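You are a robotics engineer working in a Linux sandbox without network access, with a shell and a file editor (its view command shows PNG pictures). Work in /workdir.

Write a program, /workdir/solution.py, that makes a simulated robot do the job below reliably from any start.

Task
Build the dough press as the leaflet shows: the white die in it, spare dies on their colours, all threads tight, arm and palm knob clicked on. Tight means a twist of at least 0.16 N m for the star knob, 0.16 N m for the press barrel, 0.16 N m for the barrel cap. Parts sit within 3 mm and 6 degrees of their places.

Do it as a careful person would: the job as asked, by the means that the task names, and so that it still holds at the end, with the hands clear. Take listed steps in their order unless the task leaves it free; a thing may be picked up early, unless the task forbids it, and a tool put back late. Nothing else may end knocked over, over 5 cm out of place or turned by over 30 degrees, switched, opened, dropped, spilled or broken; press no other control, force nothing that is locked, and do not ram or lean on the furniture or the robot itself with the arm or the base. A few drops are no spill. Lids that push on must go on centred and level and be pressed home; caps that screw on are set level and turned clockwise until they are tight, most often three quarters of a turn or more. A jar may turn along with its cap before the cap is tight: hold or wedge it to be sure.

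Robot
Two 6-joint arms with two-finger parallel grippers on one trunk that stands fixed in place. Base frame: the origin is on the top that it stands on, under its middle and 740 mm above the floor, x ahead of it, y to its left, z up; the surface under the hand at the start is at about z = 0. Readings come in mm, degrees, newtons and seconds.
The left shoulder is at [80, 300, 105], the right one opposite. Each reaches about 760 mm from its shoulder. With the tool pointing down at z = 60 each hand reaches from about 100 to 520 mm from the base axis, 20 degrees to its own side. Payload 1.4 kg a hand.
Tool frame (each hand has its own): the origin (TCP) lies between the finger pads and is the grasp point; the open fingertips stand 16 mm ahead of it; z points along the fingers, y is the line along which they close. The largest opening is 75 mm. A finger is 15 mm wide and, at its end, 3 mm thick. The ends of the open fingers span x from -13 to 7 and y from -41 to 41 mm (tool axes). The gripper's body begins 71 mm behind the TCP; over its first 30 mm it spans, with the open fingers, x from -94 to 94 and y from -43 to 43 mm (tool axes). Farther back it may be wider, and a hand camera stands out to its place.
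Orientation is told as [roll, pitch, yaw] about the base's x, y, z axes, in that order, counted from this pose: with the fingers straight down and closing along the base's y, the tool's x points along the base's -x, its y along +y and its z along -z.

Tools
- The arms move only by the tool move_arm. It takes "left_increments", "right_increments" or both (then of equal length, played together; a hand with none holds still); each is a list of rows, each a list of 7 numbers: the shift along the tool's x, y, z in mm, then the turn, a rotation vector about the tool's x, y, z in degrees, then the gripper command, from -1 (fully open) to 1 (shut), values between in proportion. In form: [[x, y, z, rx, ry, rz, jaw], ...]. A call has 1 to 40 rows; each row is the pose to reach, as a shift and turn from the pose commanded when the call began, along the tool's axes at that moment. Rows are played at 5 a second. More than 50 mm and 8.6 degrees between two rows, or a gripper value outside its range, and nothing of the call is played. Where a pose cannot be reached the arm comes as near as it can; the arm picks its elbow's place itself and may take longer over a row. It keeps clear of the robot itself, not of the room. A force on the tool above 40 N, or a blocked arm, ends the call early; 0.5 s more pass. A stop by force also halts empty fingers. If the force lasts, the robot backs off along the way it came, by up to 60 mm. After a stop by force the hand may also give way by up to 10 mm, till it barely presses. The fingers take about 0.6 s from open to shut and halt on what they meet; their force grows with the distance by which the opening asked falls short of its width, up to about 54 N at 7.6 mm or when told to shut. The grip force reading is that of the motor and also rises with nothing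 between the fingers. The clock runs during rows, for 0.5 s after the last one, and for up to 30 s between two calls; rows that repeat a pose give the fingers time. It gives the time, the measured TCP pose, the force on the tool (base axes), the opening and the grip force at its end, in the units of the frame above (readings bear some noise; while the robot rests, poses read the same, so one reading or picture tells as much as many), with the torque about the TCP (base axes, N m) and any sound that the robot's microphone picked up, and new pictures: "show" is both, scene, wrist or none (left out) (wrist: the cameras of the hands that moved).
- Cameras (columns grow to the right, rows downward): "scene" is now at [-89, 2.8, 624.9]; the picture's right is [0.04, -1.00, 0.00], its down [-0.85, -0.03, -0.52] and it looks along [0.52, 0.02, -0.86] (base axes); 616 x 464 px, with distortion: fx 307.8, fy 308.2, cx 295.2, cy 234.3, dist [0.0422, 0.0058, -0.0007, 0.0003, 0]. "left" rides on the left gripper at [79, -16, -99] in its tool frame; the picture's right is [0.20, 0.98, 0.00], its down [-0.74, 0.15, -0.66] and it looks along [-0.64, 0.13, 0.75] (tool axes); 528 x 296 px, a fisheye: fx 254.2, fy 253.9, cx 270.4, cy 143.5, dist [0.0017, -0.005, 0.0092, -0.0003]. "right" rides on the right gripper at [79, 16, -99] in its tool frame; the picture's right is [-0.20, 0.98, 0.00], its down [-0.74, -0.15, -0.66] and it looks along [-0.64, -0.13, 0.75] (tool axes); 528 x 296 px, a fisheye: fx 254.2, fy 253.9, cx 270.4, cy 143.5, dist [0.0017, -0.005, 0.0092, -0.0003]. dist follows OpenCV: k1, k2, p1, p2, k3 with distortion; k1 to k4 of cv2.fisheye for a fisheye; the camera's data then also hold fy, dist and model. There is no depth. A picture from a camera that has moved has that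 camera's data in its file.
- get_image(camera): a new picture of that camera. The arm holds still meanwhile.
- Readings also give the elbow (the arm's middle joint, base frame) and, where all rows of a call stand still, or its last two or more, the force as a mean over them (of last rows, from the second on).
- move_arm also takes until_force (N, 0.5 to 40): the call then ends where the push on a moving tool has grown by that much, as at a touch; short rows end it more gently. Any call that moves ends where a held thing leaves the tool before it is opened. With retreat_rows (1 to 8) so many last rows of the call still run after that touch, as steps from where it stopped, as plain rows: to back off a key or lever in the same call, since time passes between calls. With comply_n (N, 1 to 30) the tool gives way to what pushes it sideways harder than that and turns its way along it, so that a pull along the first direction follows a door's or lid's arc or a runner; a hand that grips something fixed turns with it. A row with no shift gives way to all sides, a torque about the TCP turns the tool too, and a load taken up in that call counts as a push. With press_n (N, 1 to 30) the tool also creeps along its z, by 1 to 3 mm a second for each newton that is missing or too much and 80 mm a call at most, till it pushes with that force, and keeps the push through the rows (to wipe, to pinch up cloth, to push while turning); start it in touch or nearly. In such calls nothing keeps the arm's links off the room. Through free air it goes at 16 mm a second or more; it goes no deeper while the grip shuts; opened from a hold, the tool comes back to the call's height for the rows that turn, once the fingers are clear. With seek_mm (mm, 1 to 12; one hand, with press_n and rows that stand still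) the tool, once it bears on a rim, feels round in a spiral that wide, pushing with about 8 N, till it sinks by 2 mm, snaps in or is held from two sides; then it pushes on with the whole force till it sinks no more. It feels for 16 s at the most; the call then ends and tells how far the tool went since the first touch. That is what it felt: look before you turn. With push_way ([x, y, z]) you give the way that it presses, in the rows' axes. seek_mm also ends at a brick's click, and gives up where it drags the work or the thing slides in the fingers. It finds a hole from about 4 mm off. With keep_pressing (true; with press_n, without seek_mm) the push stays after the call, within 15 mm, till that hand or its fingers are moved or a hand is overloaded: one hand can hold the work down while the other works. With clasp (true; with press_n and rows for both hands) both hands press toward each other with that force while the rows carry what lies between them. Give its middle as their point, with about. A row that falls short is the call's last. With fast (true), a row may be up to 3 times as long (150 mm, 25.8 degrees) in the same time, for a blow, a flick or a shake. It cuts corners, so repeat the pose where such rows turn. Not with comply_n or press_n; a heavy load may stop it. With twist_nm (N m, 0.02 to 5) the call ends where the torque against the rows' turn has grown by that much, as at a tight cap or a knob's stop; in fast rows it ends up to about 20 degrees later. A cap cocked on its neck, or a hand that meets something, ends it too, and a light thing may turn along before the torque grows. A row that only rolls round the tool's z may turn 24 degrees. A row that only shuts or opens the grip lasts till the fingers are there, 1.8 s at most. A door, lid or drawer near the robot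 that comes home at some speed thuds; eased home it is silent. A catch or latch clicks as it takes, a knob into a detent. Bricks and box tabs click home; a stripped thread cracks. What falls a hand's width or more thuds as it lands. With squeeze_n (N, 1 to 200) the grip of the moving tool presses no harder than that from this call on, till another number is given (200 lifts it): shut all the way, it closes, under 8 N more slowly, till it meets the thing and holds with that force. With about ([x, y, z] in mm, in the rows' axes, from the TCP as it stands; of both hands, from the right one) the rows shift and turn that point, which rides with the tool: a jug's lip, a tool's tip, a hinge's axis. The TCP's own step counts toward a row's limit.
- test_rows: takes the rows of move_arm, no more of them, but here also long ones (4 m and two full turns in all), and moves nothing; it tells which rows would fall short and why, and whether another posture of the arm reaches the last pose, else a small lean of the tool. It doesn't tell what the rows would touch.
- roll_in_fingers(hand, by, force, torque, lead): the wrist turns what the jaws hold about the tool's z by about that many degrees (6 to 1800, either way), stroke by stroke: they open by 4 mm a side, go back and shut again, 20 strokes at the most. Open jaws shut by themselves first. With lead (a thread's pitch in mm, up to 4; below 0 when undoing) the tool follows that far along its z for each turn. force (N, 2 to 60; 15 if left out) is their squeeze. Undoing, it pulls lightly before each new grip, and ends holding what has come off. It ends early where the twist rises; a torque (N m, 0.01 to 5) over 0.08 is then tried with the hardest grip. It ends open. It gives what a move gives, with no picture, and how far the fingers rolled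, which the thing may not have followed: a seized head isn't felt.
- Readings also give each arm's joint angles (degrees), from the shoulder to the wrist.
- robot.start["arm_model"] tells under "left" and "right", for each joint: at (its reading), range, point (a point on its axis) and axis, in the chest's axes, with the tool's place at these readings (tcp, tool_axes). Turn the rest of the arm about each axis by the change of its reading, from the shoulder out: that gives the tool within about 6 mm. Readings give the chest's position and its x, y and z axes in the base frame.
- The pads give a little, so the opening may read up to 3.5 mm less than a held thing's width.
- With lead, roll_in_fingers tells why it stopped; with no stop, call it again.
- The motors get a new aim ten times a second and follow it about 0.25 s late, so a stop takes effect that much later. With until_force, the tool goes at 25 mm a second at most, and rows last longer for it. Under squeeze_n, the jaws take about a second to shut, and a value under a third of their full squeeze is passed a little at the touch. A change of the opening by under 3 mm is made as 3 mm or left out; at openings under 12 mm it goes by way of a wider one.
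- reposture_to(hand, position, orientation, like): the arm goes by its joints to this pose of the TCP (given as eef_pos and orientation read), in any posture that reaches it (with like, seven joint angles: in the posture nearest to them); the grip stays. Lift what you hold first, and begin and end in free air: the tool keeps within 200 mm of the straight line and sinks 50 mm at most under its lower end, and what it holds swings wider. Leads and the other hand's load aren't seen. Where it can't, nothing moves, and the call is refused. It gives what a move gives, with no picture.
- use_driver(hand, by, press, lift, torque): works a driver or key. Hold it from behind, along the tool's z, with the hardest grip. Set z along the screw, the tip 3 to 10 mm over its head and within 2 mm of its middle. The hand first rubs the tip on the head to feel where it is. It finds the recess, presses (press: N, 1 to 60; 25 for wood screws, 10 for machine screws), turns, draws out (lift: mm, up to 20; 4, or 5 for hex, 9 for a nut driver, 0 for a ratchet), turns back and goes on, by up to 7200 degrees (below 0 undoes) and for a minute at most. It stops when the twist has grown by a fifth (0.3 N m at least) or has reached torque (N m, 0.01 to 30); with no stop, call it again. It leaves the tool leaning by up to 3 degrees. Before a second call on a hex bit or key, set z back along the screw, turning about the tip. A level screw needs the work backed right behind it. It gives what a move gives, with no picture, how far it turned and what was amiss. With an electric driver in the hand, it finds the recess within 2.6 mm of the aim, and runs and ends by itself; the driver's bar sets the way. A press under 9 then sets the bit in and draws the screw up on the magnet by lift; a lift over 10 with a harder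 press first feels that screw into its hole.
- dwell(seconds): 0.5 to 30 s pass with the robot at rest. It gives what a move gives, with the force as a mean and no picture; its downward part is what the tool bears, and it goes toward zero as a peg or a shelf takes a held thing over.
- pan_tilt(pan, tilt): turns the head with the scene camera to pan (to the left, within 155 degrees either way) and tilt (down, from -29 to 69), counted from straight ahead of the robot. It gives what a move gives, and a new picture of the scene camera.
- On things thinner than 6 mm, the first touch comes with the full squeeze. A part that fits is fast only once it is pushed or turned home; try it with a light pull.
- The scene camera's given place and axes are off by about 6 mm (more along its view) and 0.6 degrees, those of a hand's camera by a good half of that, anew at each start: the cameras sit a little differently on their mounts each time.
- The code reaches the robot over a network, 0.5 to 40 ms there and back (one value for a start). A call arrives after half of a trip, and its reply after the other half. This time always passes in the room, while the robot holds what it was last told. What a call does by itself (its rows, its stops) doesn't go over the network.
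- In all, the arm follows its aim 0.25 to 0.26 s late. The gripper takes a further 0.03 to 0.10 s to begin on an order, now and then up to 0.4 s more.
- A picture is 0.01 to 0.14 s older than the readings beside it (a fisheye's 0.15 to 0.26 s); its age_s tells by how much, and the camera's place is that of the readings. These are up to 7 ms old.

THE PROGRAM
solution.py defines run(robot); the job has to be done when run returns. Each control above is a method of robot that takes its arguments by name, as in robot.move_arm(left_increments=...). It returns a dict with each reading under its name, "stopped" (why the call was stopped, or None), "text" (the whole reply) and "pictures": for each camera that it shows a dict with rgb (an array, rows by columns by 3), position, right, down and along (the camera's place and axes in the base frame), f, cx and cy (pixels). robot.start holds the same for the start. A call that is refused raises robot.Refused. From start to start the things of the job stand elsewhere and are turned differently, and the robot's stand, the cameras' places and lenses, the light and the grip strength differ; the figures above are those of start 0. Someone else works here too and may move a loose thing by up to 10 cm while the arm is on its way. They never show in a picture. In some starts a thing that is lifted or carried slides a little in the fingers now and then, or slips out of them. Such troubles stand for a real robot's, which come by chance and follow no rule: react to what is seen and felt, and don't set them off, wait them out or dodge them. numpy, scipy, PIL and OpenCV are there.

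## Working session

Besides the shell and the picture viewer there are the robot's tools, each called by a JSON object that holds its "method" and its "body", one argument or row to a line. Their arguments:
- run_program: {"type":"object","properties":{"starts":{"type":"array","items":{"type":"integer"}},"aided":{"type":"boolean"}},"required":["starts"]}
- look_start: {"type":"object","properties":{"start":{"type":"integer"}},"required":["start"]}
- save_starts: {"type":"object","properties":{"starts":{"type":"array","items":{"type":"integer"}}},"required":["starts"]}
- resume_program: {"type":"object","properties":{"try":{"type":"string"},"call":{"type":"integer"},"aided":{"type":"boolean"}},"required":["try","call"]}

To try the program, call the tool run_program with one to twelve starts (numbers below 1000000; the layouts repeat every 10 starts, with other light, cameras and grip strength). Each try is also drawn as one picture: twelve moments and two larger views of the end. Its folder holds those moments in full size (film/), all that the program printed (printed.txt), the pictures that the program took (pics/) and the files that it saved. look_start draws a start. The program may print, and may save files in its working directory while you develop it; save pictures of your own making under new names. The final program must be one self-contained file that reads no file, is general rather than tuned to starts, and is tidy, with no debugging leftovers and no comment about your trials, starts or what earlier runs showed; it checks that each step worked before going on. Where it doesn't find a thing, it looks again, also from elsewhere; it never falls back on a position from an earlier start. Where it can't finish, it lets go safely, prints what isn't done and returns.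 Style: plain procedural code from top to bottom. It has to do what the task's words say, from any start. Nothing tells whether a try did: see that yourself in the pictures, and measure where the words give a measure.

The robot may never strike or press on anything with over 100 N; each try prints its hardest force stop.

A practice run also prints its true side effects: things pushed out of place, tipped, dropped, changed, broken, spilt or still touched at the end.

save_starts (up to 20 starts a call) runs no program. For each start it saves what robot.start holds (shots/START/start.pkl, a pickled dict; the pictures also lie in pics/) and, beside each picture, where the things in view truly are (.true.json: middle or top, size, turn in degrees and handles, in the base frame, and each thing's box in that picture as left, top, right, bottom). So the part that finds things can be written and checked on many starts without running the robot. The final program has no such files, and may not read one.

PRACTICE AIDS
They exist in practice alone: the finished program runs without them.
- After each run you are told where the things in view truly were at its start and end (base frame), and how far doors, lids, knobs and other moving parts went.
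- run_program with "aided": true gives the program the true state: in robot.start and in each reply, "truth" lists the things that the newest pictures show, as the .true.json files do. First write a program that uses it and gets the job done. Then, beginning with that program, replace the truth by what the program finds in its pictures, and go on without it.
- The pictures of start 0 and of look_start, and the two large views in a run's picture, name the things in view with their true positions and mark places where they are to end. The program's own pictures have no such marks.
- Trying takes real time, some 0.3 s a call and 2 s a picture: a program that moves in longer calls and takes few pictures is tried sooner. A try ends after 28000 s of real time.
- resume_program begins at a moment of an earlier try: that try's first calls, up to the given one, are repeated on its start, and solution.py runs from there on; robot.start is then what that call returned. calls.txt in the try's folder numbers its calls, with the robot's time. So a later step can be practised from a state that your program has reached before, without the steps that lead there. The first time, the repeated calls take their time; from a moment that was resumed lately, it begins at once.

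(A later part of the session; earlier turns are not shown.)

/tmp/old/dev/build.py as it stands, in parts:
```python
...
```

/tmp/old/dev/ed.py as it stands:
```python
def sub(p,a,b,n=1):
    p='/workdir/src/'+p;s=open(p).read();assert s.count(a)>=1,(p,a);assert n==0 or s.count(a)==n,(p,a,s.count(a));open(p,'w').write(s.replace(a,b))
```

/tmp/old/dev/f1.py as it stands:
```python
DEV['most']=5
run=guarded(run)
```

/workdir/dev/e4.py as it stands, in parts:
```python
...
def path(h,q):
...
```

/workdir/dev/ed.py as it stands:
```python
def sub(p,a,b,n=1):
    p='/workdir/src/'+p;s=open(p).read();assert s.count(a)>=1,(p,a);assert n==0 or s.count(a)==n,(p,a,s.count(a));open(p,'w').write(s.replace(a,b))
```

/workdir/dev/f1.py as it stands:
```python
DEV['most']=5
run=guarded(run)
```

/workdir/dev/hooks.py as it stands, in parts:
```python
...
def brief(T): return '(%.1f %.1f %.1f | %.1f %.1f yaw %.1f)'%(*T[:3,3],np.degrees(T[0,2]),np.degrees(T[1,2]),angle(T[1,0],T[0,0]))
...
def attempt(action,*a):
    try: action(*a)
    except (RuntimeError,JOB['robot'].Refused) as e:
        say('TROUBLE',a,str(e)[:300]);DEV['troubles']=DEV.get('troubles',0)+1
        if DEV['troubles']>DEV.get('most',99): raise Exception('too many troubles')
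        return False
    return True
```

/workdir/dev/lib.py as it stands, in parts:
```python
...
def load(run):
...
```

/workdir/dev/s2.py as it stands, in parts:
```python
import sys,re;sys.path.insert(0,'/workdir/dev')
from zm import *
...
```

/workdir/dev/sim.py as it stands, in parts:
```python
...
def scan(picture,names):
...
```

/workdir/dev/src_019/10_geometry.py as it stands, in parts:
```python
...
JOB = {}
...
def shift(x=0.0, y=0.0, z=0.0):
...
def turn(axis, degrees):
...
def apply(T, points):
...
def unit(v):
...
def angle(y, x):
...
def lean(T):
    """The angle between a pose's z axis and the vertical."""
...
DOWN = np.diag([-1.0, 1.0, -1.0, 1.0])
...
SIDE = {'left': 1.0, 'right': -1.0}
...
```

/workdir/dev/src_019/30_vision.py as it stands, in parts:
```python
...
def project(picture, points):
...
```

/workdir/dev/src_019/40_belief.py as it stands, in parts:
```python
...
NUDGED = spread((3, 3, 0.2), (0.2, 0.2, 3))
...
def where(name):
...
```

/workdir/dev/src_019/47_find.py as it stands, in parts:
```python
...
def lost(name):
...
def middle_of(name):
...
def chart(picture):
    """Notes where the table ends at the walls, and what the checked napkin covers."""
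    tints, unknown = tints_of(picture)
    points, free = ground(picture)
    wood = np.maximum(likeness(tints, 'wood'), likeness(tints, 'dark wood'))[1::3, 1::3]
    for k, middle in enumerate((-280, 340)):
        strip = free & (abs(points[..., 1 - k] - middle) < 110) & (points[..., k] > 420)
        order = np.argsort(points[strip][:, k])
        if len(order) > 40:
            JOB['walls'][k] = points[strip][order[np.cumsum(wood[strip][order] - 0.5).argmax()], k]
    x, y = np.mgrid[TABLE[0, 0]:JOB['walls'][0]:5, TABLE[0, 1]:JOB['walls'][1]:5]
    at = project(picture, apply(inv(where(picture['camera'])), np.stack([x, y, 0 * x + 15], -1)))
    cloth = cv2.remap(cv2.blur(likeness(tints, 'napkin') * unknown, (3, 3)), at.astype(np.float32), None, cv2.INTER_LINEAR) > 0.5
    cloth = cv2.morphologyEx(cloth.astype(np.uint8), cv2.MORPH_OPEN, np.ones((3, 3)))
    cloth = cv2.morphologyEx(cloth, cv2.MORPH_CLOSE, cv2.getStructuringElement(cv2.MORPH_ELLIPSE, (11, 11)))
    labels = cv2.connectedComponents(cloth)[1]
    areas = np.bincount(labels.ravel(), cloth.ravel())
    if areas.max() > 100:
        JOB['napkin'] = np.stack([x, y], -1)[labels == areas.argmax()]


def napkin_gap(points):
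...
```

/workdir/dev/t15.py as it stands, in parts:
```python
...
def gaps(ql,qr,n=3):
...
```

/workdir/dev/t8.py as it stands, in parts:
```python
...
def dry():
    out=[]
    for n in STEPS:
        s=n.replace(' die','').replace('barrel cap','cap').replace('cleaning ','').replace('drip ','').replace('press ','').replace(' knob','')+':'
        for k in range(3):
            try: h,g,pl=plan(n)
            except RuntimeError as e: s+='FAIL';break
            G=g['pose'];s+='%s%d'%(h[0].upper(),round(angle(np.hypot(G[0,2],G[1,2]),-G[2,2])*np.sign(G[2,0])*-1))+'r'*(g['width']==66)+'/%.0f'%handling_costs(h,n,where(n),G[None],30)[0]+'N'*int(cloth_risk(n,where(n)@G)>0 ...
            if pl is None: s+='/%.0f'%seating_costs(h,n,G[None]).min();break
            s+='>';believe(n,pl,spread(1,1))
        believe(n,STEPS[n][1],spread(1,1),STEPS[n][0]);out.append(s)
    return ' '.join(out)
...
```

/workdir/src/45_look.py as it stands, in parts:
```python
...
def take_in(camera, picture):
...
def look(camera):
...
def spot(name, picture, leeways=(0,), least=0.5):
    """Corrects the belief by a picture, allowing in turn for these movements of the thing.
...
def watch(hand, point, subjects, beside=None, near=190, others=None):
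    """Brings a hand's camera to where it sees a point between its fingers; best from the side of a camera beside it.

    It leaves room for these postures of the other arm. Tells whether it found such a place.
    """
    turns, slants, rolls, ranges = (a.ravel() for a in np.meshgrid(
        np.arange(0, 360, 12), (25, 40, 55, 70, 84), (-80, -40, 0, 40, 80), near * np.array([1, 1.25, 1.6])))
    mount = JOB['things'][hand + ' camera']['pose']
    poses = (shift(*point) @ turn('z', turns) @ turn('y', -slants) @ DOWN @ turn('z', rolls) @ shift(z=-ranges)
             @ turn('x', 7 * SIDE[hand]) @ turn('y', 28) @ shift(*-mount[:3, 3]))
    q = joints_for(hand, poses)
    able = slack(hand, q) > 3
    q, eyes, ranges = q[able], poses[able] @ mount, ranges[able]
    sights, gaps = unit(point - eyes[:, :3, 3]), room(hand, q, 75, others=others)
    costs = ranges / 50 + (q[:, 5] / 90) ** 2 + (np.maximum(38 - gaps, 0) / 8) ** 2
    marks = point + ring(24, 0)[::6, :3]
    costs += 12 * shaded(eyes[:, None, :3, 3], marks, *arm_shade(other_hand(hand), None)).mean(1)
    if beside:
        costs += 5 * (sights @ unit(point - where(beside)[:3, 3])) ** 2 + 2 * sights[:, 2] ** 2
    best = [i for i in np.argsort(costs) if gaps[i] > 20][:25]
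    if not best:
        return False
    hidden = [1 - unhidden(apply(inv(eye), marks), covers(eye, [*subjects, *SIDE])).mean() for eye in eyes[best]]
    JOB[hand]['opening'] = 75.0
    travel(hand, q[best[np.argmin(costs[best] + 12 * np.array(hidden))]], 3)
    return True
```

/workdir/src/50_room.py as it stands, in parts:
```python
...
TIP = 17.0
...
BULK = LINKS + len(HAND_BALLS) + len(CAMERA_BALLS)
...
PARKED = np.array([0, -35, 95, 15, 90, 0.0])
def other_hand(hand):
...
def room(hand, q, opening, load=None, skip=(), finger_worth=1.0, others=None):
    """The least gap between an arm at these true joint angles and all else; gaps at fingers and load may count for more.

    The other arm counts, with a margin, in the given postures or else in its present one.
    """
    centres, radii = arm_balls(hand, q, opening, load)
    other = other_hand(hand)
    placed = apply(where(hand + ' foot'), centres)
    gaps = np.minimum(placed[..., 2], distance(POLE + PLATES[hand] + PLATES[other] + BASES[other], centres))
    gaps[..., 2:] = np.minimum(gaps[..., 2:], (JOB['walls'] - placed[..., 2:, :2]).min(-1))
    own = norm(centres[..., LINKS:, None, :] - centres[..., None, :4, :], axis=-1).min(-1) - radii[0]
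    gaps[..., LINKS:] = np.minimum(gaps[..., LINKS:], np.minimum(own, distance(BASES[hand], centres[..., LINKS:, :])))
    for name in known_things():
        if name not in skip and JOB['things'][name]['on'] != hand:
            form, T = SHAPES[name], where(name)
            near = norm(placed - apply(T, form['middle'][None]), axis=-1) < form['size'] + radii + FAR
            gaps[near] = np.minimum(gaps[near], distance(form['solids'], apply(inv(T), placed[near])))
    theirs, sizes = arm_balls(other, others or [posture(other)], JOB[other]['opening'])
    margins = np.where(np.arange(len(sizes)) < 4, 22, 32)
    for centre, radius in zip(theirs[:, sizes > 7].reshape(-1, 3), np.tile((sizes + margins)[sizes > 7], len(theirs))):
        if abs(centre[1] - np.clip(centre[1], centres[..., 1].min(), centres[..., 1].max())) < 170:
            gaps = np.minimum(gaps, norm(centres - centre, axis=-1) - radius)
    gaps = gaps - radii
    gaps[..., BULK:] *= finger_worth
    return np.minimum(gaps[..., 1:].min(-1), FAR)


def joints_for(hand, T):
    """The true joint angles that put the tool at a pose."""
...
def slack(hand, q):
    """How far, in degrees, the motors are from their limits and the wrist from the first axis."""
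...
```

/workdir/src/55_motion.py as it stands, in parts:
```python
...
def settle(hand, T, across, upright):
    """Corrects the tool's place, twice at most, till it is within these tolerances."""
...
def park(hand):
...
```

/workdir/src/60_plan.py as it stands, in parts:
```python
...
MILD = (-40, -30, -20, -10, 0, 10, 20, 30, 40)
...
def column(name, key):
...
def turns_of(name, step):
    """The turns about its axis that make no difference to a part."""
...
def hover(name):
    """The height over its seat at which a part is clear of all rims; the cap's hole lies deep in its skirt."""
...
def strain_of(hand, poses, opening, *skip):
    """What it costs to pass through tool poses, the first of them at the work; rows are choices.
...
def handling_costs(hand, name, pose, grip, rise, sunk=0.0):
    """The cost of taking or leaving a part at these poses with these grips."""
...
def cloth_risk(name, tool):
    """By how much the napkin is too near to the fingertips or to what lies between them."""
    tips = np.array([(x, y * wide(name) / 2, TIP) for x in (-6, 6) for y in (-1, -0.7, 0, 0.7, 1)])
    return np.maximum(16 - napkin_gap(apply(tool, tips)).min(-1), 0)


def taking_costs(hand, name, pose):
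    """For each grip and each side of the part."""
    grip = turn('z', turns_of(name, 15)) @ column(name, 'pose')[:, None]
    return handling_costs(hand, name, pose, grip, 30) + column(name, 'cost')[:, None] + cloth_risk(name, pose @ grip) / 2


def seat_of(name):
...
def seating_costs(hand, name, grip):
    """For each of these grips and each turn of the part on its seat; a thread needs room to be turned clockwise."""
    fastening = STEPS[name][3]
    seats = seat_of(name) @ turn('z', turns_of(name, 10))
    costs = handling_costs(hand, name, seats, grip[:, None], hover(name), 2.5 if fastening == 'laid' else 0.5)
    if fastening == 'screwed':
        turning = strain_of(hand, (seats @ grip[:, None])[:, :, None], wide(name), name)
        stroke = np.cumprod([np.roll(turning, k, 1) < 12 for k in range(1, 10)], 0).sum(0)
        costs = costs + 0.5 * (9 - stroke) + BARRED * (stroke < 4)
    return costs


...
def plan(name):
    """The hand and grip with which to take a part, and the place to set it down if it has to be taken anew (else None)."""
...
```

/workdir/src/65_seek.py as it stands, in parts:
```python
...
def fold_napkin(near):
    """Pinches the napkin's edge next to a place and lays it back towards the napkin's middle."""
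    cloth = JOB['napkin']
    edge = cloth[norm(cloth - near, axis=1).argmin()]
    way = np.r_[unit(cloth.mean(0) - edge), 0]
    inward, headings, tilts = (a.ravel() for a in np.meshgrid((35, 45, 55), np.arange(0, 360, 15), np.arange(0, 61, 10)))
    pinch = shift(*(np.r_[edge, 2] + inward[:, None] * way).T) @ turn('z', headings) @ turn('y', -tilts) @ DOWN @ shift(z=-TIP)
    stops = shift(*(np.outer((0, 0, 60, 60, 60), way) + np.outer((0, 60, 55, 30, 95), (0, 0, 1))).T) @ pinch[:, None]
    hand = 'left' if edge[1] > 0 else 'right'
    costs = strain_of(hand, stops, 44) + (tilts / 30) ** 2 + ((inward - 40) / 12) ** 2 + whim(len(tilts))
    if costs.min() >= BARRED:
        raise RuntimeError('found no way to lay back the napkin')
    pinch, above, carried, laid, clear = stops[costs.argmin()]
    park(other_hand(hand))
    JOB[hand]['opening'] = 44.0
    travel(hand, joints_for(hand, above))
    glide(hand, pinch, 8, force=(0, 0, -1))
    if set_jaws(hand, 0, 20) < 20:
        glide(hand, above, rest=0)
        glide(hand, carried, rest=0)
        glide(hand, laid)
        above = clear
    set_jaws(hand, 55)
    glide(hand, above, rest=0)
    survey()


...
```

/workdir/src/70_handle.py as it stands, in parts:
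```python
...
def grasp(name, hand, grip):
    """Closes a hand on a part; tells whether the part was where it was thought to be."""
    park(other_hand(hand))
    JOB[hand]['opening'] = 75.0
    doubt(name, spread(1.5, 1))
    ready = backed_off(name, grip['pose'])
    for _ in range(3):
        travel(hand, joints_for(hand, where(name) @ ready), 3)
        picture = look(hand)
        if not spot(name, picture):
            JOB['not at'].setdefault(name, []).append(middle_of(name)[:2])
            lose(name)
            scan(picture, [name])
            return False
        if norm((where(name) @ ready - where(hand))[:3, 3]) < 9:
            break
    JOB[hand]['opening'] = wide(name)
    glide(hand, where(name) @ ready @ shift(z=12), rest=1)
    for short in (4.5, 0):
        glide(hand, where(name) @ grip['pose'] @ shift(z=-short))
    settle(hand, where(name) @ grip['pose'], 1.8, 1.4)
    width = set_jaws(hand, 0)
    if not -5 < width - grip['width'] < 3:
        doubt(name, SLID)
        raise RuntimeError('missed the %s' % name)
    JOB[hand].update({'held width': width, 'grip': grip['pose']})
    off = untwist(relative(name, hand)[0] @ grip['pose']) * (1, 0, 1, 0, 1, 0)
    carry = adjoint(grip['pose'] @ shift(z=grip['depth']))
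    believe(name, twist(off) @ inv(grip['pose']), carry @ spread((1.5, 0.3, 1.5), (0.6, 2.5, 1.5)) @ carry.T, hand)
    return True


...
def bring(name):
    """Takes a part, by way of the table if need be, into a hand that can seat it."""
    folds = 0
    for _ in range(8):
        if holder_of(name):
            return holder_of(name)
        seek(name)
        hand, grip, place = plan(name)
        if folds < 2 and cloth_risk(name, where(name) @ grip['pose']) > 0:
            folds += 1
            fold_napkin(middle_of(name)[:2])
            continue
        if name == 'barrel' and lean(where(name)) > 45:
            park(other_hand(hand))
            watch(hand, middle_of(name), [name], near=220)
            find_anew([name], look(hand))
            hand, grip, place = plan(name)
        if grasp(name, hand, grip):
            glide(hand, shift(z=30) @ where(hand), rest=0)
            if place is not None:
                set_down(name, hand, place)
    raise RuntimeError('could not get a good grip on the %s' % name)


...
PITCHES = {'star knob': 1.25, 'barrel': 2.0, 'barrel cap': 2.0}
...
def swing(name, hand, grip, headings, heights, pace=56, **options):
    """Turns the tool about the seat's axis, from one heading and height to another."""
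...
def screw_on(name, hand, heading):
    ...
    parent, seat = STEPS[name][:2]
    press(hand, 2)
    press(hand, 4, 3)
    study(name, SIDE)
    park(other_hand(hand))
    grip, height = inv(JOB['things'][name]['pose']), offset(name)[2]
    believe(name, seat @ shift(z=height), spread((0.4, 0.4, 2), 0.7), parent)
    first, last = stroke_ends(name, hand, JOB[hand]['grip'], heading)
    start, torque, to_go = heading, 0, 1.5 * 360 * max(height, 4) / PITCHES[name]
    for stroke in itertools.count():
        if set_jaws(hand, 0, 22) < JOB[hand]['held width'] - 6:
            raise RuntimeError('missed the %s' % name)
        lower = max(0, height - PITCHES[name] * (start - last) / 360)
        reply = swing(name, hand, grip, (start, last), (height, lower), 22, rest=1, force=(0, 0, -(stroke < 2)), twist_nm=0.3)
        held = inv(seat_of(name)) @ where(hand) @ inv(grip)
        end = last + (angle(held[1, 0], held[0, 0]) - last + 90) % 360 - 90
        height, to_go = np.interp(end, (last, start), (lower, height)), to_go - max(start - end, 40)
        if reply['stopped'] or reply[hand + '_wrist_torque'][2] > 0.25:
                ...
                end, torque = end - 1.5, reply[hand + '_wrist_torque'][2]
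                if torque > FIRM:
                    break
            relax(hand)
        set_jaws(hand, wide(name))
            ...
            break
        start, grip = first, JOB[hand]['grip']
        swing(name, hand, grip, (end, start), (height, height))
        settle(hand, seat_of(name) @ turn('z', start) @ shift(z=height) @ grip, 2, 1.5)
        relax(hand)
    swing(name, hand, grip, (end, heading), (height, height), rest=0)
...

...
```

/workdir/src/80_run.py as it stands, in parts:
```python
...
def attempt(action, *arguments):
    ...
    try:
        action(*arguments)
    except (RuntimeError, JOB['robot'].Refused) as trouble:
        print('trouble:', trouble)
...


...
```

```bash
cd /workdir/dev; cat > /tmp/ed1.py <<'EOF'
import sys; sys.path.insert(0,'/workdir/dev')
from ed import sub
sub('50_room.py',"    gaps[..., BULK:] *= finger_worth\n","    gaps[..., radii < 9] *= finger_worth\n")
sub('50_room.py',"gaps at fingers and load may count for more","gaps at fingertips and load may count for more")
sub('45_look.py',"""    able = slack(hand, q) > 3
    q, eyes""","""    able = slack(hand, q) > 3
    if not able.any():
        return False
    q, eyes""")
sub('65_seek.py',"""    \"\"\"Pinches the napkin's edge next to a place and lays it back towards the napkin's middle.\"\"\"""",
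"""    \"\"\"Pinches the napkin's edge next to a place, if a hand gets there, and lays it back towards the napkin's middle.\"\"\"""")
sub('65_seek.py',"""    pinch = shift(*(np.r_[edge, 2] + inward[:, None] * way).T) @ turn('z', headings) @ turn('y', -tilts) @ DOWN @ shift(z=-TIP)
""","""    tips = shift(*edge, 1.5 + 5 * np.sin(np.radians(tilts))) @ shift(*np.outer(way, inward))
    pinch = tips @ turn('z', headings) @ turn('y', -tilts) @ DOWN @ shift(z=-TIP)
""")
sub('65_seek.py',"""        raise RuntimeError('found no way to lay back the napkin')
""","""        return
""")
sub('65_seek.py',"""            park(other_hand(hand))
            watch(hand, point, [], near=270)
            picture = look(hand)
            spot('stand', picture, (0, NUDGED))
            scan(picture, [name])
""","""            park(other_hand(hand))
        if lost(name) and watch(hand, point, [], near=270):
            picture = look(hand)
            spot('stand', picture, (0, NUDGED))
            scan(picture, [name])
""")
sub('60_plan.py',"""    costs = handling_costs(hand, name, seats, grip[:, None], hover(name), 2.5 if fastening == 'laid' else 0.5)
""","""    costs = handling_costs(hand, name, seats, grip[:, None], hover(name), 2.5 if fastening == 'laid' else 0.5)
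    costs += (max(norm(seats[0, :2, 3] - (60, 300 * SIDE[hand])) - 400, 0) / 30) ** 2
""")
sub('60_plan.py',"""    \"\"\"For each of these grips and each turn of the part on its seat; a thread needs room to be turned clockwise.\"\"\"""",
"""    \"\"\"For each of these grips and each turn of the part on its seat.

    An arm is less steady when it reaches far, and a thread needs room to be turned clockwise.
    \"\"\"""")
sub('70_handle.py',"""    start, torque, to_go = heading, 0, 1.5 * 360 * max(height, 4) / PITCHES[name]
""","""    start, torque, droop, to_go = heading, 0, 0, 1.5 * 360 * max(height, 4) / PITCHES[name]
""")
sub('70_handle.py',"""            raise RuntimeError('missed the %s' % name)
        lower =""","""            raise RuntimeError('missed the %s' % name)
        droop = np.clip(droop + 0.6 * (height - (inv(seat_of(name)) @ where(hand) @ inv(grip))[2, 3]), -2, 7)
        lower =""")
sub('70_handle.py',"""        swing(name, hand, grip, (end, start), (height, height))
        settle(hand, seat_of(name) @ turn('z', start) @ shift(z=height) @ grip, 2, 1.5)
""","""        swing(name, hand, grip, (end, start), (height, height + droop))
        settle(hand, seat_of(name) @ turn('z', start) @ shift(z=height + droop) @ grip, 2, 1.5)
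""")
sub('80_run.py',"except (RuntimeError, JOB['robot'].Refused) as trouble:","except (RuntimeError, ValueError, JOB['robot'].Refused) as trouble:")
EOF
python3 /tmp/ed1.py
cat > nap.py <<'EOF'
from lib import *
for run,n,name in (('021_start210',423,'white die'),('021_start211',117,'blue die'),('021_start213',78,'green die')):
    f=sorted(glob.glob(f'../runs/{run}/v*.pkl'))[-1]
    J,R,p,tr=pickle.load(open(f,'rb'));JOB.clear();JOB.update(J,reading=R);JOB['tries']=0
    near=middle_of(name)[:2];cloth=JOB['napkin'];print(run,near,'walls',JOB['walls'],'cloth',cloth.min(0),cloth.max(0),cloth.mean(0),'leaflet',where('leaflet')[:3,3],napkin_gap(near))
    edge = cloth[norm(cloth - near, axis=1).argmin()]
    way = np.r_[unit(cloth.mean(0) - edge), 0]
    inward, headings, tilts = (a.ravel() for a in np.meshgrid((35, 45, 55), np.arange(0, 360, 15), np.arange(0, 61, 10)))
    tips = shift(*edge, 1.5 + 5 * np.sin(np.radians(tilts))) @ shift(*np.outer(way, inward))
    pinch = tips @ turn('z', headings) @ turn('y', -tilts) @ DOWN @ shift(z=-TIP)
    stops = shift(*(np.outer((0, 0, 60, 60, 60), way) + np.outer((0, 60, 55, 30, 95), (0, 0, 1))).T) @ pinch[:, None]
    q=joints_for('left',stops);sp=slack('left',q);gap=room('left',q,44,finger_worth=5,others=[PARKED]);m=np.minimum(sp.min(1),gap.min(1))
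    costs = strain_of('left', stops, 44) + (tilts / 30) ** 2 + ((inward - 40) / 12) ** 2
    print(edge,way)
    for k in np.argsort(costs)[:3]: print(costs[k].round(1),inward[k],headings[k],tilts[k],sp[k].round(),gap[k].round(),q[k,0].round(),q[k,2].round())
    h,g,pl=plan(name);print('risk',cloth_risk(name, where(name) @ g['pose']),h,handling_costs(h,name,where(name),g['pose'][None],30))
EOF
OMP_NUM_THREADS=1 python3 nap.py
```

```text
021_start210 [457.91 442.34] walls [636.27 677.07] cloth [455. 375.] [635. 590.] [547.87 483.42] leaflet [530.65 126.32   0.15] 22.20982932703777
[480. 440.] [0.84 0.54 0.  ]
6.2 35 15 30 [58. 45. 37. 42. 26.] [ 6. 60. 22. 22. 22.] [-20.  30.  94.  26.  88.  -4.] [-22.  41.  63.  46.  87.  -6.]
6.2 45 15 30 [57. 44. 32. 37. 19.] [ 6. 60. 14. 14. 14.] [-20.  32.  91.  28.  87.  -5.] [-22.  44.  58.  48.  87.  -6.]
6.2 45 30 30 [56. 44. 31. 37. 19.] [ 6. 54.  8.  8.  8.] [-19.  32.  91.  28.  96.  10.] [-20.  45.  57.  49.  95.   9.]
risk 14.28593478976339 left [0.39]
021_start211 [507.52 371.79] walls [645.95 681.83] cloth [455. 365.] [645. 590.] [555.74 479.69] leaflet [534.22  97.95   0.14] 23.3399424476525
[510. 395.] [0.48 0.88 0.  ]
5.9 35 15 30 [56. 43. 38. 43. 28.] [ 7. 59. 37. 37. 37.] [-15.  32.  92.  27.  90.  -0.] [-20.  40.  67.  45.  88.  -5.]
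5.9 45 15 30 [55. 42. 36. 42. 26.] [ 7. 59. 32. 32. 32.] [-16.  33.  90.  28.  90.  -1.] [-21.  42.  63.  46.  87.  -5.]
5.9 45 30 30 [53. 41. 36. 41. 25.] [ 7. 40. 26. 26. 26.] [-14.  34.  89.  29.  98.  14.] [-19.  42.  63.  47.  96.   9.]
risk 13.878199947592853 left [2.08]
021_start213 [587.81 367.22] walls [693.84 692.74] cloth [500. 380.] [690. 600.] [598.55 490.2 ] leaflet [581.84  73.12   0.04] 22.889620189230822
[590. 390.] [0.09 1.   0.  ]
6.5 45 15 40 [59. 50. 41. 46. 32.] [ 7. 60. 60. 42. 60.] [-14.  39.  85.  17.  90.   0.] [-21.  42.  67.  32.  86.  -5.]
6.5 35 15 40 [60. 51. 43. 47. 34.] [ 7. 60. 60. 42. 60.] [-13.  38.  86.  17.  91.   1.] [-20.  40.  69.  31.  87.  -4.]
6.5 35 0 40 [58. 49. 39. 44. 30.] [ 7. 60. 60. 46. 60.] [-16.  39.  85.  18.  80. -12.] [-22.  42.  66.  35.  76. -18.]
risk 15.797645239153676 left [0.82]
```

```bash
cd /workdir/dev; cat > nap2.py <<'EOF'
from lib import *
ims=[]
for run,n,name in (('021_start210',423,'white die'),('021_start211',117,'blue die'),('021_start213',78,'green die')):
    for f in sorted(glob.glob(f'../runs/{run}/v*.pkl'))[::-1]:
        J,R,p,tr=pickle.load(open(f,'rb'))
        if p['camera']=='scene camera' and abs(angle(*p['along'][1::-1])-25)<3: break
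    JOB.clear();JOB.update(J,reading=R)
    E=inv(where('scene camera'));c=project(p,apply(E,middle_of(name)[None]))[0]
    k=5;im=cv2.resize(np.ascontiguousarray(p['rgb'][...,::-1]),None,fx=k,fy=k,interpolation=cv2.INTER_CUBIC);im2=im.copy()
    for u in project(p,apply(E,np.c_[JOB['napkin'],np.full(len(JOB['napkin']),15)])): cv2.circle(im2,tuple(((u+.5)*k).astype(int)),1,(255,0,255),-1)
    ims.append(np.vstack([cv2.getRectSubPix(i,(460,400),tuple(map(float,(c+(-12,-12))*k))) for i in (im,im2)]))
cv2.imwrite('/tmp/c.png',np.hstack(ims))
EOF
OMP_NUM_THREADS=1 python3 nap2.py
```

```text
(no output)
```

View /tmp/c.png

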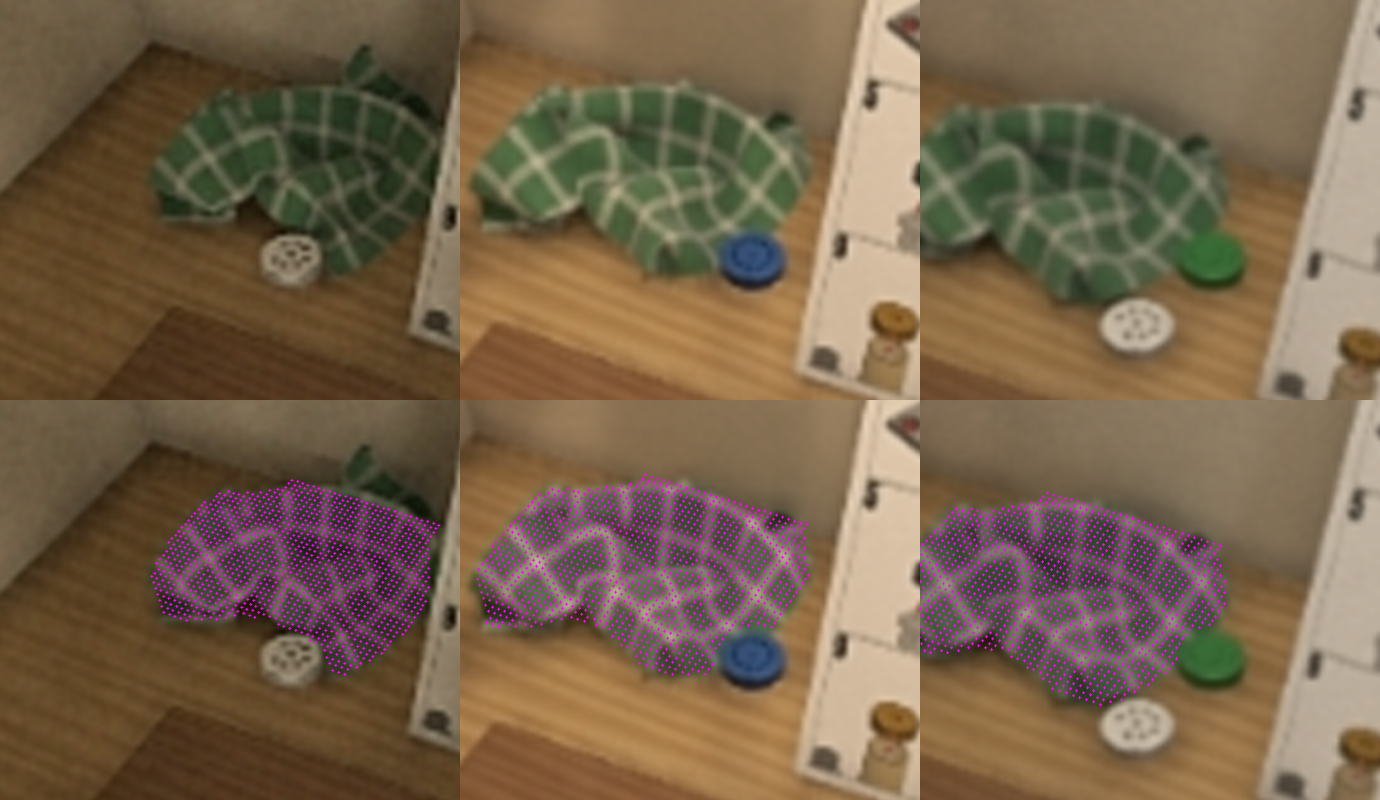

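```bash
cd /workdir/dev; cat > nap3.py <<'EOF'
from lib import *
for run,name in (('021_start210','white die'),('021_start211','blue die'),('021_start213','green die'),('021_start213','white die')):
    f=sorted(glob.glob(f'../runs/{run}/v*.pkl'))[-1]
    J,R,p,tr=pickle.load(open(f,'rb'));JOB.clear();JOB.update(J,reading=R);JOB['tries']=0
    pose=where(name);print(run,name,brief(pose) if 0 else pose[:3,3],lean(pose))
    grip = turn('z', turns_of(name, 15)) @ column(name, 'pose')[:, None]
    h=handling_costs('left', name, pose, grip, 30) + column(name, 'cost')[:, None];r=cloth_risk(name,pose@grip)
    for lim in (0,2,4,6,8,10,12,16):
        c=np.where(r<=lim,h,1e4);i,j=np.unravel_index(c.argmin(),c.shape);T=pose@grip[i,j]
        print('  risk<=',lim,c.min().round(1),'tilt',MILD[i%9],'closing',T[:2,1],joints_for('left',T).round())
EOF
OMP_NUM_THREADS=1 python3 nap3.py
```

```text
021_start210 white die [457.92 442.36  -0.01] 0.3792131141491766
  risk<= 0 10000.0 tilt -40 closing [0. 1.] [-15.  84.  14. 122.  99. -11.]
  risk<= 2 10000.0 tilt -40 closing [0. 1.] [-15.  84.  14. 122.  99. -11.]
  risk<= 4 10000.0 tilt -40 closing [0. 1.] [-15.  84.  14. 122.  99. -11.]
  risk<= 6 10000.0 tilt -40 closing [0. 1.] [-15.  84.  14. 122.  99. -11.]
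  risk<= 8 10000.0 tilt -40 closing [0. 1.] [-15.  84.  14. 122.  99. -11.]
  risk<= 10 1002.6 tilt -40 closing [0.5  0.87] [ -7.  83.  14. 117. 113. -30.]
  risk<= 12 1000.6 tilt -20 closing [0.5  0.87] [-11.  67.  32.  97. 103. -39.]
  risk<= 16 0.2 tilt 0 closing [-0.87  0.5 ] [-23.  45.  66.  69.  90.  37.]
021_start211 blue die [507.49 371.81  -0.05] 0.23210416951250984
  risk<= 0 10000.0 tilt -40 closing [-0.  1.] [ -7.  85.  14. 122.  95.  -5.]
  risk<= 2 10000.0 tilt -40 closing [-0.  1.] [ -7.  85.  14. 122.  95.  -5.]
  risk<= 4 10000.0 tilt -40 closing [-0.  1.] [ -7.  85.  14. 122.  95.  -5.]
  risk<= 6 10000.0 tilt -40 closing [-0.  1.] [ -7.  85.  14. 122.  95.  -5.]
  risk<= 8 10000.0 tilt -40 closing [-0.  1.] [ -7.  85.  14. 122.  95.  -5.]
  risk<= 10 10000.0 tilt -40 closing [-0.  1.] [ -7.  85.  14. 122.  95.  -5.]
  risk<= 12 1001.4 tilt -30 closing [-0.97  0.26] [-22.  79.  14. 107.  67.  49.]
  risk<= 16 2.7 tilt -20 closing [-0.87 -0.5 ] [-22.  40.  82.  56.  71.  99.]
021_start213 green die [587.76 367.23  -0.02] 0.30472431684151907
  risk<= 0 10000.0 tilt -40 closing [0. 1.] [ -6.  85.  14. 122.  94.  -5.]
  risk<= 2 10000.0 tilt -40 closing [0. 1.] [ -6.  85.  14. 122.  94.  -5.]
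  risk<= 4 10000.0 tilt -40 closing [0. 1.] [ -6.  85.  14. 122.  94.  -5.]
  risk<= 6 1001.4 tilt -30 closing [-1.  0.] [-20.  80.  14.  99.  62.  67.]
  risk<= 8 1000.6 tilt -20 closing [-1.  0.] [-18.  77.  14.  96.  71.  71.]
  risk<= 10 1000.0 tilt 0 closing [-1.  0.] [-12.  74.  14.  93.  90.  78.]
  risk<= 12 1000.0 tilt 0 closing [-0.97  0.26] [-12.  74.  14.  93.  90.  63.]
  risk<= 16 1.4 tilt 20 closing [0. 1.] [-8. 57. 46. 59. 87. -8.]
021_start213 white die [507.1  381.61   0.05] 0.47042079046160795
  risk<= 0 3.8 tilt 0 closing [-0.87  0.5 ] [-14.  54.  51.  75.  90.  45.]
  risk<= 2 0.4 tilt 10 closing [-0.71  0.71] [-11.  45.  67.  61.  96.  33.]
  risk<= 4 0.4 tilt 10 closing [-0.71  0.71] [-11.  45.  67.  61.  96.  33.]
  risk<= 6 0.2 tilt 10 closing [-0.5   0.87] [-11.  45.  67.  60.  93.  19.]
  risk<= 8 0.2 tilt 10 closing [-0.5   0.87] [-11.  45.  66.  60.  93.  19.]
  risk<= 10 0.2 tilt 10 closing [-0.5   0.87] [-11.  45.  66.  60.  93.  19.]
  risk<= 12 0.2 tilt 10 closing [-0.26  0.97] [-11.  45.  66.  59.  91.   4.]
  risk<= 16 0.2 tilt 10 closing [-0.26  0.97] [-11.  45.  66.  59.  91.   4.]
```

```bash
cd /workdir/dev; python3 - <<'EOF'
from ed import sub
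sub('47_find.py',"np.stack([x, y, 0 * x + 15], -1)","np.stack([x, y, 0 * x + 6], -1)")
EOF
cat > nap3.py <<'EOF'
from lib import *
for run,name in (('021_start210','white die'),('021_start211','blue die'),('021_start213','green die'),('021_start213','white die')):
    for f in sorted(glob.glob(f'../runs/{run}/v*.pkl'))[::-1]:
        J,R,p,tr=pickle.load(open(f,'rb'))
        if p['camera']=='scene camera' and abs(angle(*p['along'][1::-1])-25)<3: break
    JOB.clear();JOB.update(J,reading=R);JOB['tries']=0;chart(take_in('scene',p))
    pose=where(name);print(run,name,pose[:3,3],lean(pose),JOB['walls'])
    grip = turn('z', turns_of(name, 15)) @ column(name, 'pose')[:, None]
    h=handling_costs('left', name, pose, grip, 30) + column(name, 'cost')[:, None];r=cloth_risk(name,pose@grip)
    for lim in (0,2,4,6,8,10,12,16):
        c=np.where(r<=lim,h,1e4);i,j=np.unravel_index(c.argmin(),c.shape);T=pose@grip[i,j]
        if c.min()<1000: print('  risk<=',lim,c.min().round(1),'tilt',MILD[i%9],'closing',T[:2,1],joints_for('left',T).round())
EOF
OMP_NUM_THREADS=1 python3 nap3.py; grep -n "napkin" ../runs/017*/printed.txt ../runs/017*/log.txt | head
```

```text
021_start210 white die [457.87 442.3   -0.01] 0.37805680443076417 [636.07 677.01]
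  risk<= 6 1.3 tilt 10 closing [0.5  0.87] [-18.  36.  80.  57.  83. -48.]
  risk<= 8 0.2 tilt 0 closing [0.26 0.97] [-17.  46.  65.  69.  90. -31.]
  risk<= 10 0.2 tilt 0 closing [0.26 0.97] [-17.  46.  65.  69.  90. -31.]
  risk<= 12 0.2 tilt 0 closing [0.26 0.97] [-17.  46.  65.  69.  90. -31.]
  risk<= 16 0.2 tilt 0 closing [-0.87  0.5 ] [-23.  45.  66.  69.  90.  37.]
021_start211 blue die [507.48 371.79  -0.05] 0.23252384416855637 [645.86 681.85]
  risk<= 12 3.7 tilt -20 closing [-0.97 -0.26] [-22.  48.  69.  67.  71.  83.]
  risk<= 16 2.7 tilt -20 closing [-0.87 -0.5 ] [-22.  40.  82.  56.  71.  99.]
021_start213 green die [587.8  367.23  -0.02] 0.3053112996592341 [693.87 692.73]
  risk<= 16 1.4 tilt 20 closing [0. 1.] [-8. 57. 46. 59. 87. -8.]
021_start213 white die [507.15 381.63   0.05] 0.4691401691172348 [693.87 692.73]
  risk<= 0 0.2 tilt 10 closing [-0.5   0.87] [-11.  45.  66.  60.  93.  19.]
  risk<= 2 0.2 tilt 10 closing [-0.26  0.97] [-11.  45.  66.  59.  91.   4.]
  risk<= 4 0.2 tilt 10 closing [-0.26  0.97] [-11.  45.  66.  59.  91.   4.]
  risk<= 6 0.2 tilt 10 closing [-0.26  0.97] [-11.  45.  66.  59.  91.   4.]
  risk<= 8 0.2 tilt 10 closing [-0.26  0.97] [-11.  45.  66.  59.  91.   4.]
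  risk<= 10 0.2 tilt 10 closing [-0.26  0.97] [-11.  45.  66.  59.  91.   4.]
  risk<= 12 0.2 tilt 10 closing [-0.26  0.97] [-11.  45.  66.  59.  91.   4.]
  risk<= 16 0.2 tilt 10 closing [-0.26  0.97] [-11.  45.  66.  59.  91.   4.]
```

```bash
cd /workdir/dev; python3 - <<'EOF'
from ed import sub
sub('60_plan.py',"cloth_risk(name, pose @ grip) / 2","cloth_risk(name, pose @ grip)")
sub('70_handle.py',"cloth_risk(name, where(name) @ grip['pose']) > 0:","cloth_risk(name, where(name) @ grip['pose']) > 7:")
sub('60_plan.py','"""By how much the napkin is too near to the fingertips or to what lies between them."""','"""How much nearer than 16 mm the napkin is to the fingertips or to what lies between them."""')
EOF
sed -i "s/int(cloth_risk(n,where(n)@G)>0)/int(cloth_risk(n,where(n)@G)>7)/" t8.py; sed -i "s/except (RuntimeError,JOB/except (RuntimeError,ValueError,JOB/" hooks.py; rm -f /tmp/fake*.pkl; ls /tmp/ds.pkl; export OMP_NUM_THREADS=1; (timeout 560 python3 t8.py 01234 > /tmp/a.txt 2>&1 &); timeout 560 python3 t8.py 56789 > /tmp/b.txt 2>&1; sleep 20; cat /tmp/a.txt /tmp/b.txt
```

```text
/tmp/ds.pkl
0 red:L0/0/2 yellow:L0/0/1 green:L0/0/1 blue:L0/1/1 pin:L10/0/0 cup:L10/0/0 arm:R0r/3>L20/9/1 star:R20/0>L30/1/0 white:L10/1/0 barrel:L20/0/2 plunger:L50/8/0 cap:R40/3/1 palm:L40/0/0 9s
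1 red:L0/0/2 yellow:L0/0/1 green:L0/0/1 blue:L10/3N/2 pin:L10/0/0 cup:L20/0/0 arm:L10/5/1 star:L20/1/0 white:L10/0/0 barrel:R62/1/0 plunger:R40/0/0 cap:R0/0>L30/1/2 palm:R40/0/0 9s
2 red:L0/1/2 yellow:L0/0/2 green:L0/1/1 blue:L-10/4/2 pin:L10/0/0 cup:L10/0/1 arm:L0r/0>L0/2/4 star:L10/0/0 white:L10/1/0 barrel:L62/2/1 plunger:L40/0/0 cap:L40/2/1 palm:L40/0/0 6s
3 red:L0/0/2 yellow:L0/0/1 green:L20/2N/4 blue:L0/1/1 pin:L10/0/0 cup:L10/0/1 arm:L10/4/1 star:R0/0>L10/0/0 white:L10/0/0 barrel:R75/4/3 plunger:L40/0/0 cap:R40/1/3 palm:R40/0/2 9s
4 red:L10/0/6 yellow:L0/0/1 green:L20/1N/4 blue:L0/0/1 pin:L10/0/0 cup:L10/0/0 arm:R0r/2>L10/4/2 star:R0/0>L10/0/0 white:L10/0/1 barrel:L-40/4>L30/0/0 plunger:L50/2/0 cap:L30/0/2 palm:R40/0/2 11s
5 red:L0/0/2 yellow:L0/0/1 green:L0/0/1 blue:L0/1/1 pin:L10/0/0 cup:L20/3/0 arm:R0/1>L10/4/1 star:R0/0>L10/0/0 white:L10/0/0 barrel:R62/1/1 plunger:R5/0>L40/0/0 cap:R40/2/1 palm:R40/1/0 9s
6 red:L0/0/2 yellow:L0/0/1 green:L0/1/1 blue:L10/0/2 pin:L10/0/1 cup:L20/1/0 arm:L10/7/1 star:L10/1/0 white:L20/1N/0 barrel:R75/4/3 plunger:R40/0/4 cap:R40/2/4 palm:R-10/4>L40/0/0 10s
7 red:L0/0/2 yellow:L0/0/1 green:L0/0/1 blue:L0/0/1 pin:L10/0/0 cup:L10/0/1 arm:R0r/3>L10/4/1 star:R0/0>L10/0/0 white:L10/0/0 barrel:R75/5/2 plunger:L40/0/0 cap:L30/1/2 palm:R-20/1>L40/0/0 11s
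8 red:L0/1/2 yellow:L0/0/1 green:L-20/3/4 blue:L0/0/1 pin:L10/0/0 cup:L10/0/0 arm:R10/0>L0/3/3 star:R0/3>L20/0/0 white:L10/0/0 barrel:R62/1/1 plunger:R40/0/0 cap:L30/1/2 palm:R40/0/0 10s
9 red:L0/0/2 yellow:L0/0/1 green:L0/0/1 blue:L-20/6/5 pin:L10/0/1 cup:L10/0/1 arm:L30/7/1 star:L10/0/0 white:L10/1/1 barrel:R62/4/3 plunger:L50/5/0 cap:L30/4/3 palm:R40/0/3 10s
```

```bash
cd /workdir/dev; export OMP_NUM_THREADS=1; python3 build.py f1.py; (timeout 500 python3 sim.py 1 > /tmp/a.txt 2>&1 &); time timeout 500 python3 sim.py 3 > /tmp/b.txt 2>&1; sleep 10; tail -n 8 /tmp/a.txt /tmp/b.txt
```

```text
1965 lines
==> /tmp/a.txt <==

==> /tmp/b.txt <==
       ~~~~~~~^^^^^^^^^^^^^^^^^^^^
  File "solution.py", line 1960, in attempt
    if DEV['troubles']>DEV.get('most',99): raise Exception('too many troubles')
                                           ^^^^^^^^^^^^^^^^^^^^^^^^^^^^^^^^^^^^
Exception: too many troubles

[257] real 54 s, sim 313 s, cpu 54 s
{'star knob': [4.8, 3.6, -107.0], 'white die': [-305.7, 203.8, -109.8], 'barrel': [444.2, -79.2, -76.2], 'plunger': [32.2, 126.9, -194.1], 'barrel cap': [23.7, 261.3, 71.7], 'palm knob': [178.6, 211.2, -109.5]}
real	0m54.297s
user	0m53.649s
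sys	0m0.382s
```

```bash
cd /tmp; cat a.txt | tail -12; head -12 b.txt; grep -E ">> |<< plan|TROUBLE|STUDY" dry3/log.txt | tail -40 | cut -c1-170
```

```text
[241] TROUBLE ('star knob',) missed the star knob
[243] TROUBLE ('left',) a pose is beyond the left arm
[245] TROUBLE ('left',) a pose is beyond the left arm
[250] TROUBLE ('star knob',) cannot take hold of the star knob again
[255] TROUBLE ('star knob',) found no grip for the star knob
[257] TROUBLE ('star knob',) found no grip for the star knob
[257] p, place = plan(name)
                        ~~~~^^^^^^
  File "solution.py", line 1945, in g
    r=f(*a,**k);log('<<',name,*w,show(r));return r
  File "solution.py", line 1352, in plan
    raise RuntimeError('found no grip for the %s' % name)
[204 244s] >> set_down star knob right .
[208 251s] >> let_go star knob right . .
[210 253s] >> plan star knob
[210 253s] << plan star knob ('left', 10, 36, None)
[210 253s] >> grasp star knob left .
[218 267s] >> line_up star knob left
[219 270s] >> watch right . . left camera
[222 273s]   == STUDY star knob [ 1.  -0.1 28.8] tilt [ 0.1 -0.5] sd [0.51, 0.49, 0.44] star knob c=None yaw None tilt None (call None)
[222 273s] >> feel_in star knob left 180.0 13 2
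[225 275s]   == STUDY star knob [-0.3 -0.5 15.9] tilt [0.1 0.1] sd [0.45, 0.43, 0.37] star knob c=None yaw None tilt None (call None)
[229 278s]   == STUDY star knob [-0.1 -0.2  7.2] tilt [0.1 0.2] sd [0.42, 0.4, 0.36] star knob c=None yaw None tilt None (call None)
[233 281s]   == STUDY star knob [0.  0.  6.1] tilt [0.8 1.3] sd [0.41, 0.38, 0.34] star knob c=None yaw None tilt None (call None)
[241 295s] TROUBLE ('star knob',) missed the star knob
[241 295s] >> withdraw left
[243 296s] TROUBLE ('left',) a pose is beyond the left arm
[243 296s] >> withdraw right
[243 296s] >> withdraw left
[245 298s] TROUBLE ('left',) a pose is beyond the left arm
[245 298s] >> withdraw right
[245 298s] >> survey
[248 302s] >> fit_part star knob
[248 302s] >> take_hold_again star knob
[248 302s] >> grasp star knob left .
[250 306s] TROUBLE ('star knob',) cannot take hold of the star knob again
[250 306s] >> withdraw left
[253 309s] >> withdraw right
[253 309s] >> withdraw left
[253 309s] >> withdraw right
[253 309s] >> survey
[255 311s] >> fit_part star knob
[255 311s] >> plan star knob
[255 311s] TROUBLE ('star knob',) found no grip for the star knob
[255 311s] >> withdraw left
[255 311s] >> withdraw right
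[255 311s] >> withdraw left
[255 311s] >> withdraw right
[255 311s] >> survey
[257 313s] >> fit_part star knob
[257 313s] >> plan star knob
[257 313s] TROUBLE ('star knob',) found no grip for the star knob
```

```bash
cd /tmp; grep -A34 "^\[233 281s\]   ==" dry3/log.txt | cut -c1-200; cat a.txt; sed -n 70,100p /workdir/dev/sim.py
```

```text
[233 281s]   == STUDY star knob [0.  0.  6.1] tilt [0.8 1.3] sd [0.41, 0.38, 0.34] star knob c=None yaw None tilt None (call None)
[234 283s]    move r 11 {'fast': True} [ 354.6 -299.1  511.9] e [  0. -35.  95.  15.  90.  -0.] F [0.5, 0.1, 0.5] [0, 0, 0.05] op 75.0 
[235 284s]    move l 1 {'fast': False, 'squeeze_n': 22} [316.1 153.8 136.5] e [29.  7. 94. 71. 90.  2.] F [0.1, 0.2, -0.5] [0, 0, 0.05] op 35 
[236 288s]    move l 19 {'fast': False, 'twist_nm': 0.3} [321.4 149.9 144.6] e [  32.    4.   94.   83.   80. -111.] F [0.1, 0.2, -0.5] [0, 0, 0.05] op 35 
[236 288s]       swing -115 short 0.2 [ 5.5 -2.7 13.7] h 5.7 tq [0, 0, 0.05] grip 0.2 
[237 289s]    move l 1 {'fast': False, 'squeeze_n': 200} [321.8 150.1 144.1] e [  32.    4.   94.   83.   80. -111.] F [0.1, 0.2, -0.5] [0, 0, 0.05] op 56.0 
[238 293s]    move l 16 {'fast': True} [318.3 154.7 134.7] e [ 27.   5.  95.  83. 100. 109.] F [0.1, 0.2, -0.5] [0, 0, 0.05] op 56.0 
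[239 294s]    move l 2 {'fast': False} [316.3 150.8 136.1] e [ 28.   5.  95.  83.  99. 110.] F [0.1, 0.2, -0.5] [0, 0, 0.05] op 56.0 
[240 294s]    move l 1 {'fast': False} [316.7 151.6 136.1] e [ 28.   5.  95.  83.  99. 110.] F [0.1, 0.2, -0.5] [0, 0, 0.05] op 56.0 
[241 295s]    move l 1 {'fast': False, 'squeeze_n': 22} [316.1 150.5 136.4] e [ 28.   5.  95.  83.  99. 110.] F [0.1, 0.2, -0.5] [0, 0, 0.05] op 0 
[241 295s] TROUBLE ('star knob',) missed the star knob
[241 295s] >> withdraw left
[242 296s]    move l 1 {'fast': False} [316.1 150.5 136.4] e [ 28.   5.  95.  83.  99. 110.] F [0.1, 0.2, -0.5] [0, 0, 0.05] op 0 
[243 296s]    move l 1 {'fast': False, 'squeeze_n': 200} [316.1 150.5 136.4] e [ 28.   5.  95.  83.  99. 110.] F [0.1, 0.2, -0.5] [0, 0, 0.05] op 18.0 
[243 296s] TROUBLE ('left',) a pose is beyond the left arm
[243 296s] >> withdraw right
[243 296s] << withdraw right 
[243 296s] >> withdraw left
[244 297s]    move l 1 {'fast': False} [316.1 150.5 136.4] e [ 28.   5.  95.  83.  99. 110.] F [0.1, 0.2, -0.5] [0, 0, 0.05] op 18.0 
[245 298s]    move l 1 {'fast': False, 'squeeze_n': 200} [316.1 150.5 136.4] e [ 28.   5.  95.  83.  99. 110.] F [0.1, 0.2, -0.5] [0, 0, 0.05] op 36.0 
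[245 298s] TROUBLE ('left',) a pose is beyond the left arm
[245 298s] >> withdraw right
[245 298s] << withdraw right 
[245 298s] >> survey
[246 300s]    move l 11 {'fast': True} [352.9 300.3 514.5] e [  0. -35.  95.  15.  90.   0.] F [0.1, 0.2, -0.5] [0, 0, 0.05] op 36.0 
[247 301s]    pan_ r 0 {'pan': 25.0, 'tilt': 58.0} [ 355.3 -296.5  510.8] e [  0. -35.  95.  15.  90.  -0.] F [0.5, 0.1, 0.5] [0, 0, 0.05] op 75.0 
[247 301s] spot stand scene True m 0.90 n 50 s 0.0 d [-0. -0. -0. -0.  0.  0.] 
[248 302s]    pan_ r 0 {'pan': 5.731852041878499, 'tilt': 57.0} [ 355.3 -296.5  510.8] e [  0. -35.  95.  15.  90.  -0.] F [0.5, 0.1, 0.5] [0, 0, 0.05] op 75.0 
[248 302s] spot stand scene True m 0.90 n 50 s 0.0 d [-0. -0. -0. -0.  0.  0.] 
[248 302s] << survey 
[248 302s] >> fit_part star knob
[248 302s] SNAP star knob
[248 302s] >> take_hold_again star knob
[248 302s] >> grasp star knob left .
[249 306s]    move l 13 {'fast': True} [312.6 155.5 166.5] e [29.  5. 89. 76. 90.  2.] F [0.1, 0.2, -0.5] [0, 0, 0.05] op 75.0 
    if name in SIDE: true=inv(rb.cam[name])
    else: true=inv(eye(c))@W[name]
    if len(G['visible'](picture,form,T,[]))<12: return None
    I=np.diag([9,9,9,4,4,4.]);d=untwist(inv(T)@true)
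    if name in STEPS and name!='press arm': true=true@turn('z',-angle(*(inv(T)@true)[1::-1,0]));I[5,5]=0;d=untwist(inv(T)@true)
    st=d@inv(2*cov+leeway+spread(.7,.5))@d
    return {'pose':true,'information':I,'pull':np.zeros(6),'match':.9 if st<20 else .2,'amount':50,'strain':st,'pixels':np.zeros((1,2)),'hits':np.ones(1)}
def scan(picture,names):
    for n in names:
        if G['lost'](n) and n in W: G['believe'](n,W[n],spread((50,50,.5),(1,1,10)));G['learn'](n,picture['camera'],inv(eye(picture['camera']))@W[n],np.eye(6)/4)
    if not G['lost']('cleaning pin') and G['lost']('holder'): G['believe']('holder',shift(*W['cleaning pin'][:2,3]),spread(0,0))
G['_match']=match;G['_scan']=scan;G['chart']=lambda p:JOB.update(walls=np.array([640,820 if i==2 else 690.]));G['flush_pics']=lambda:G['DEV'].update(pics=[])
G['run'](rb)
print({n:(inv(seat(n))@W[n])[:3,3].round(1).tolist() for n in STEPS if norm((inv(seat(n))@W[n])[:3,3])>.5})
```

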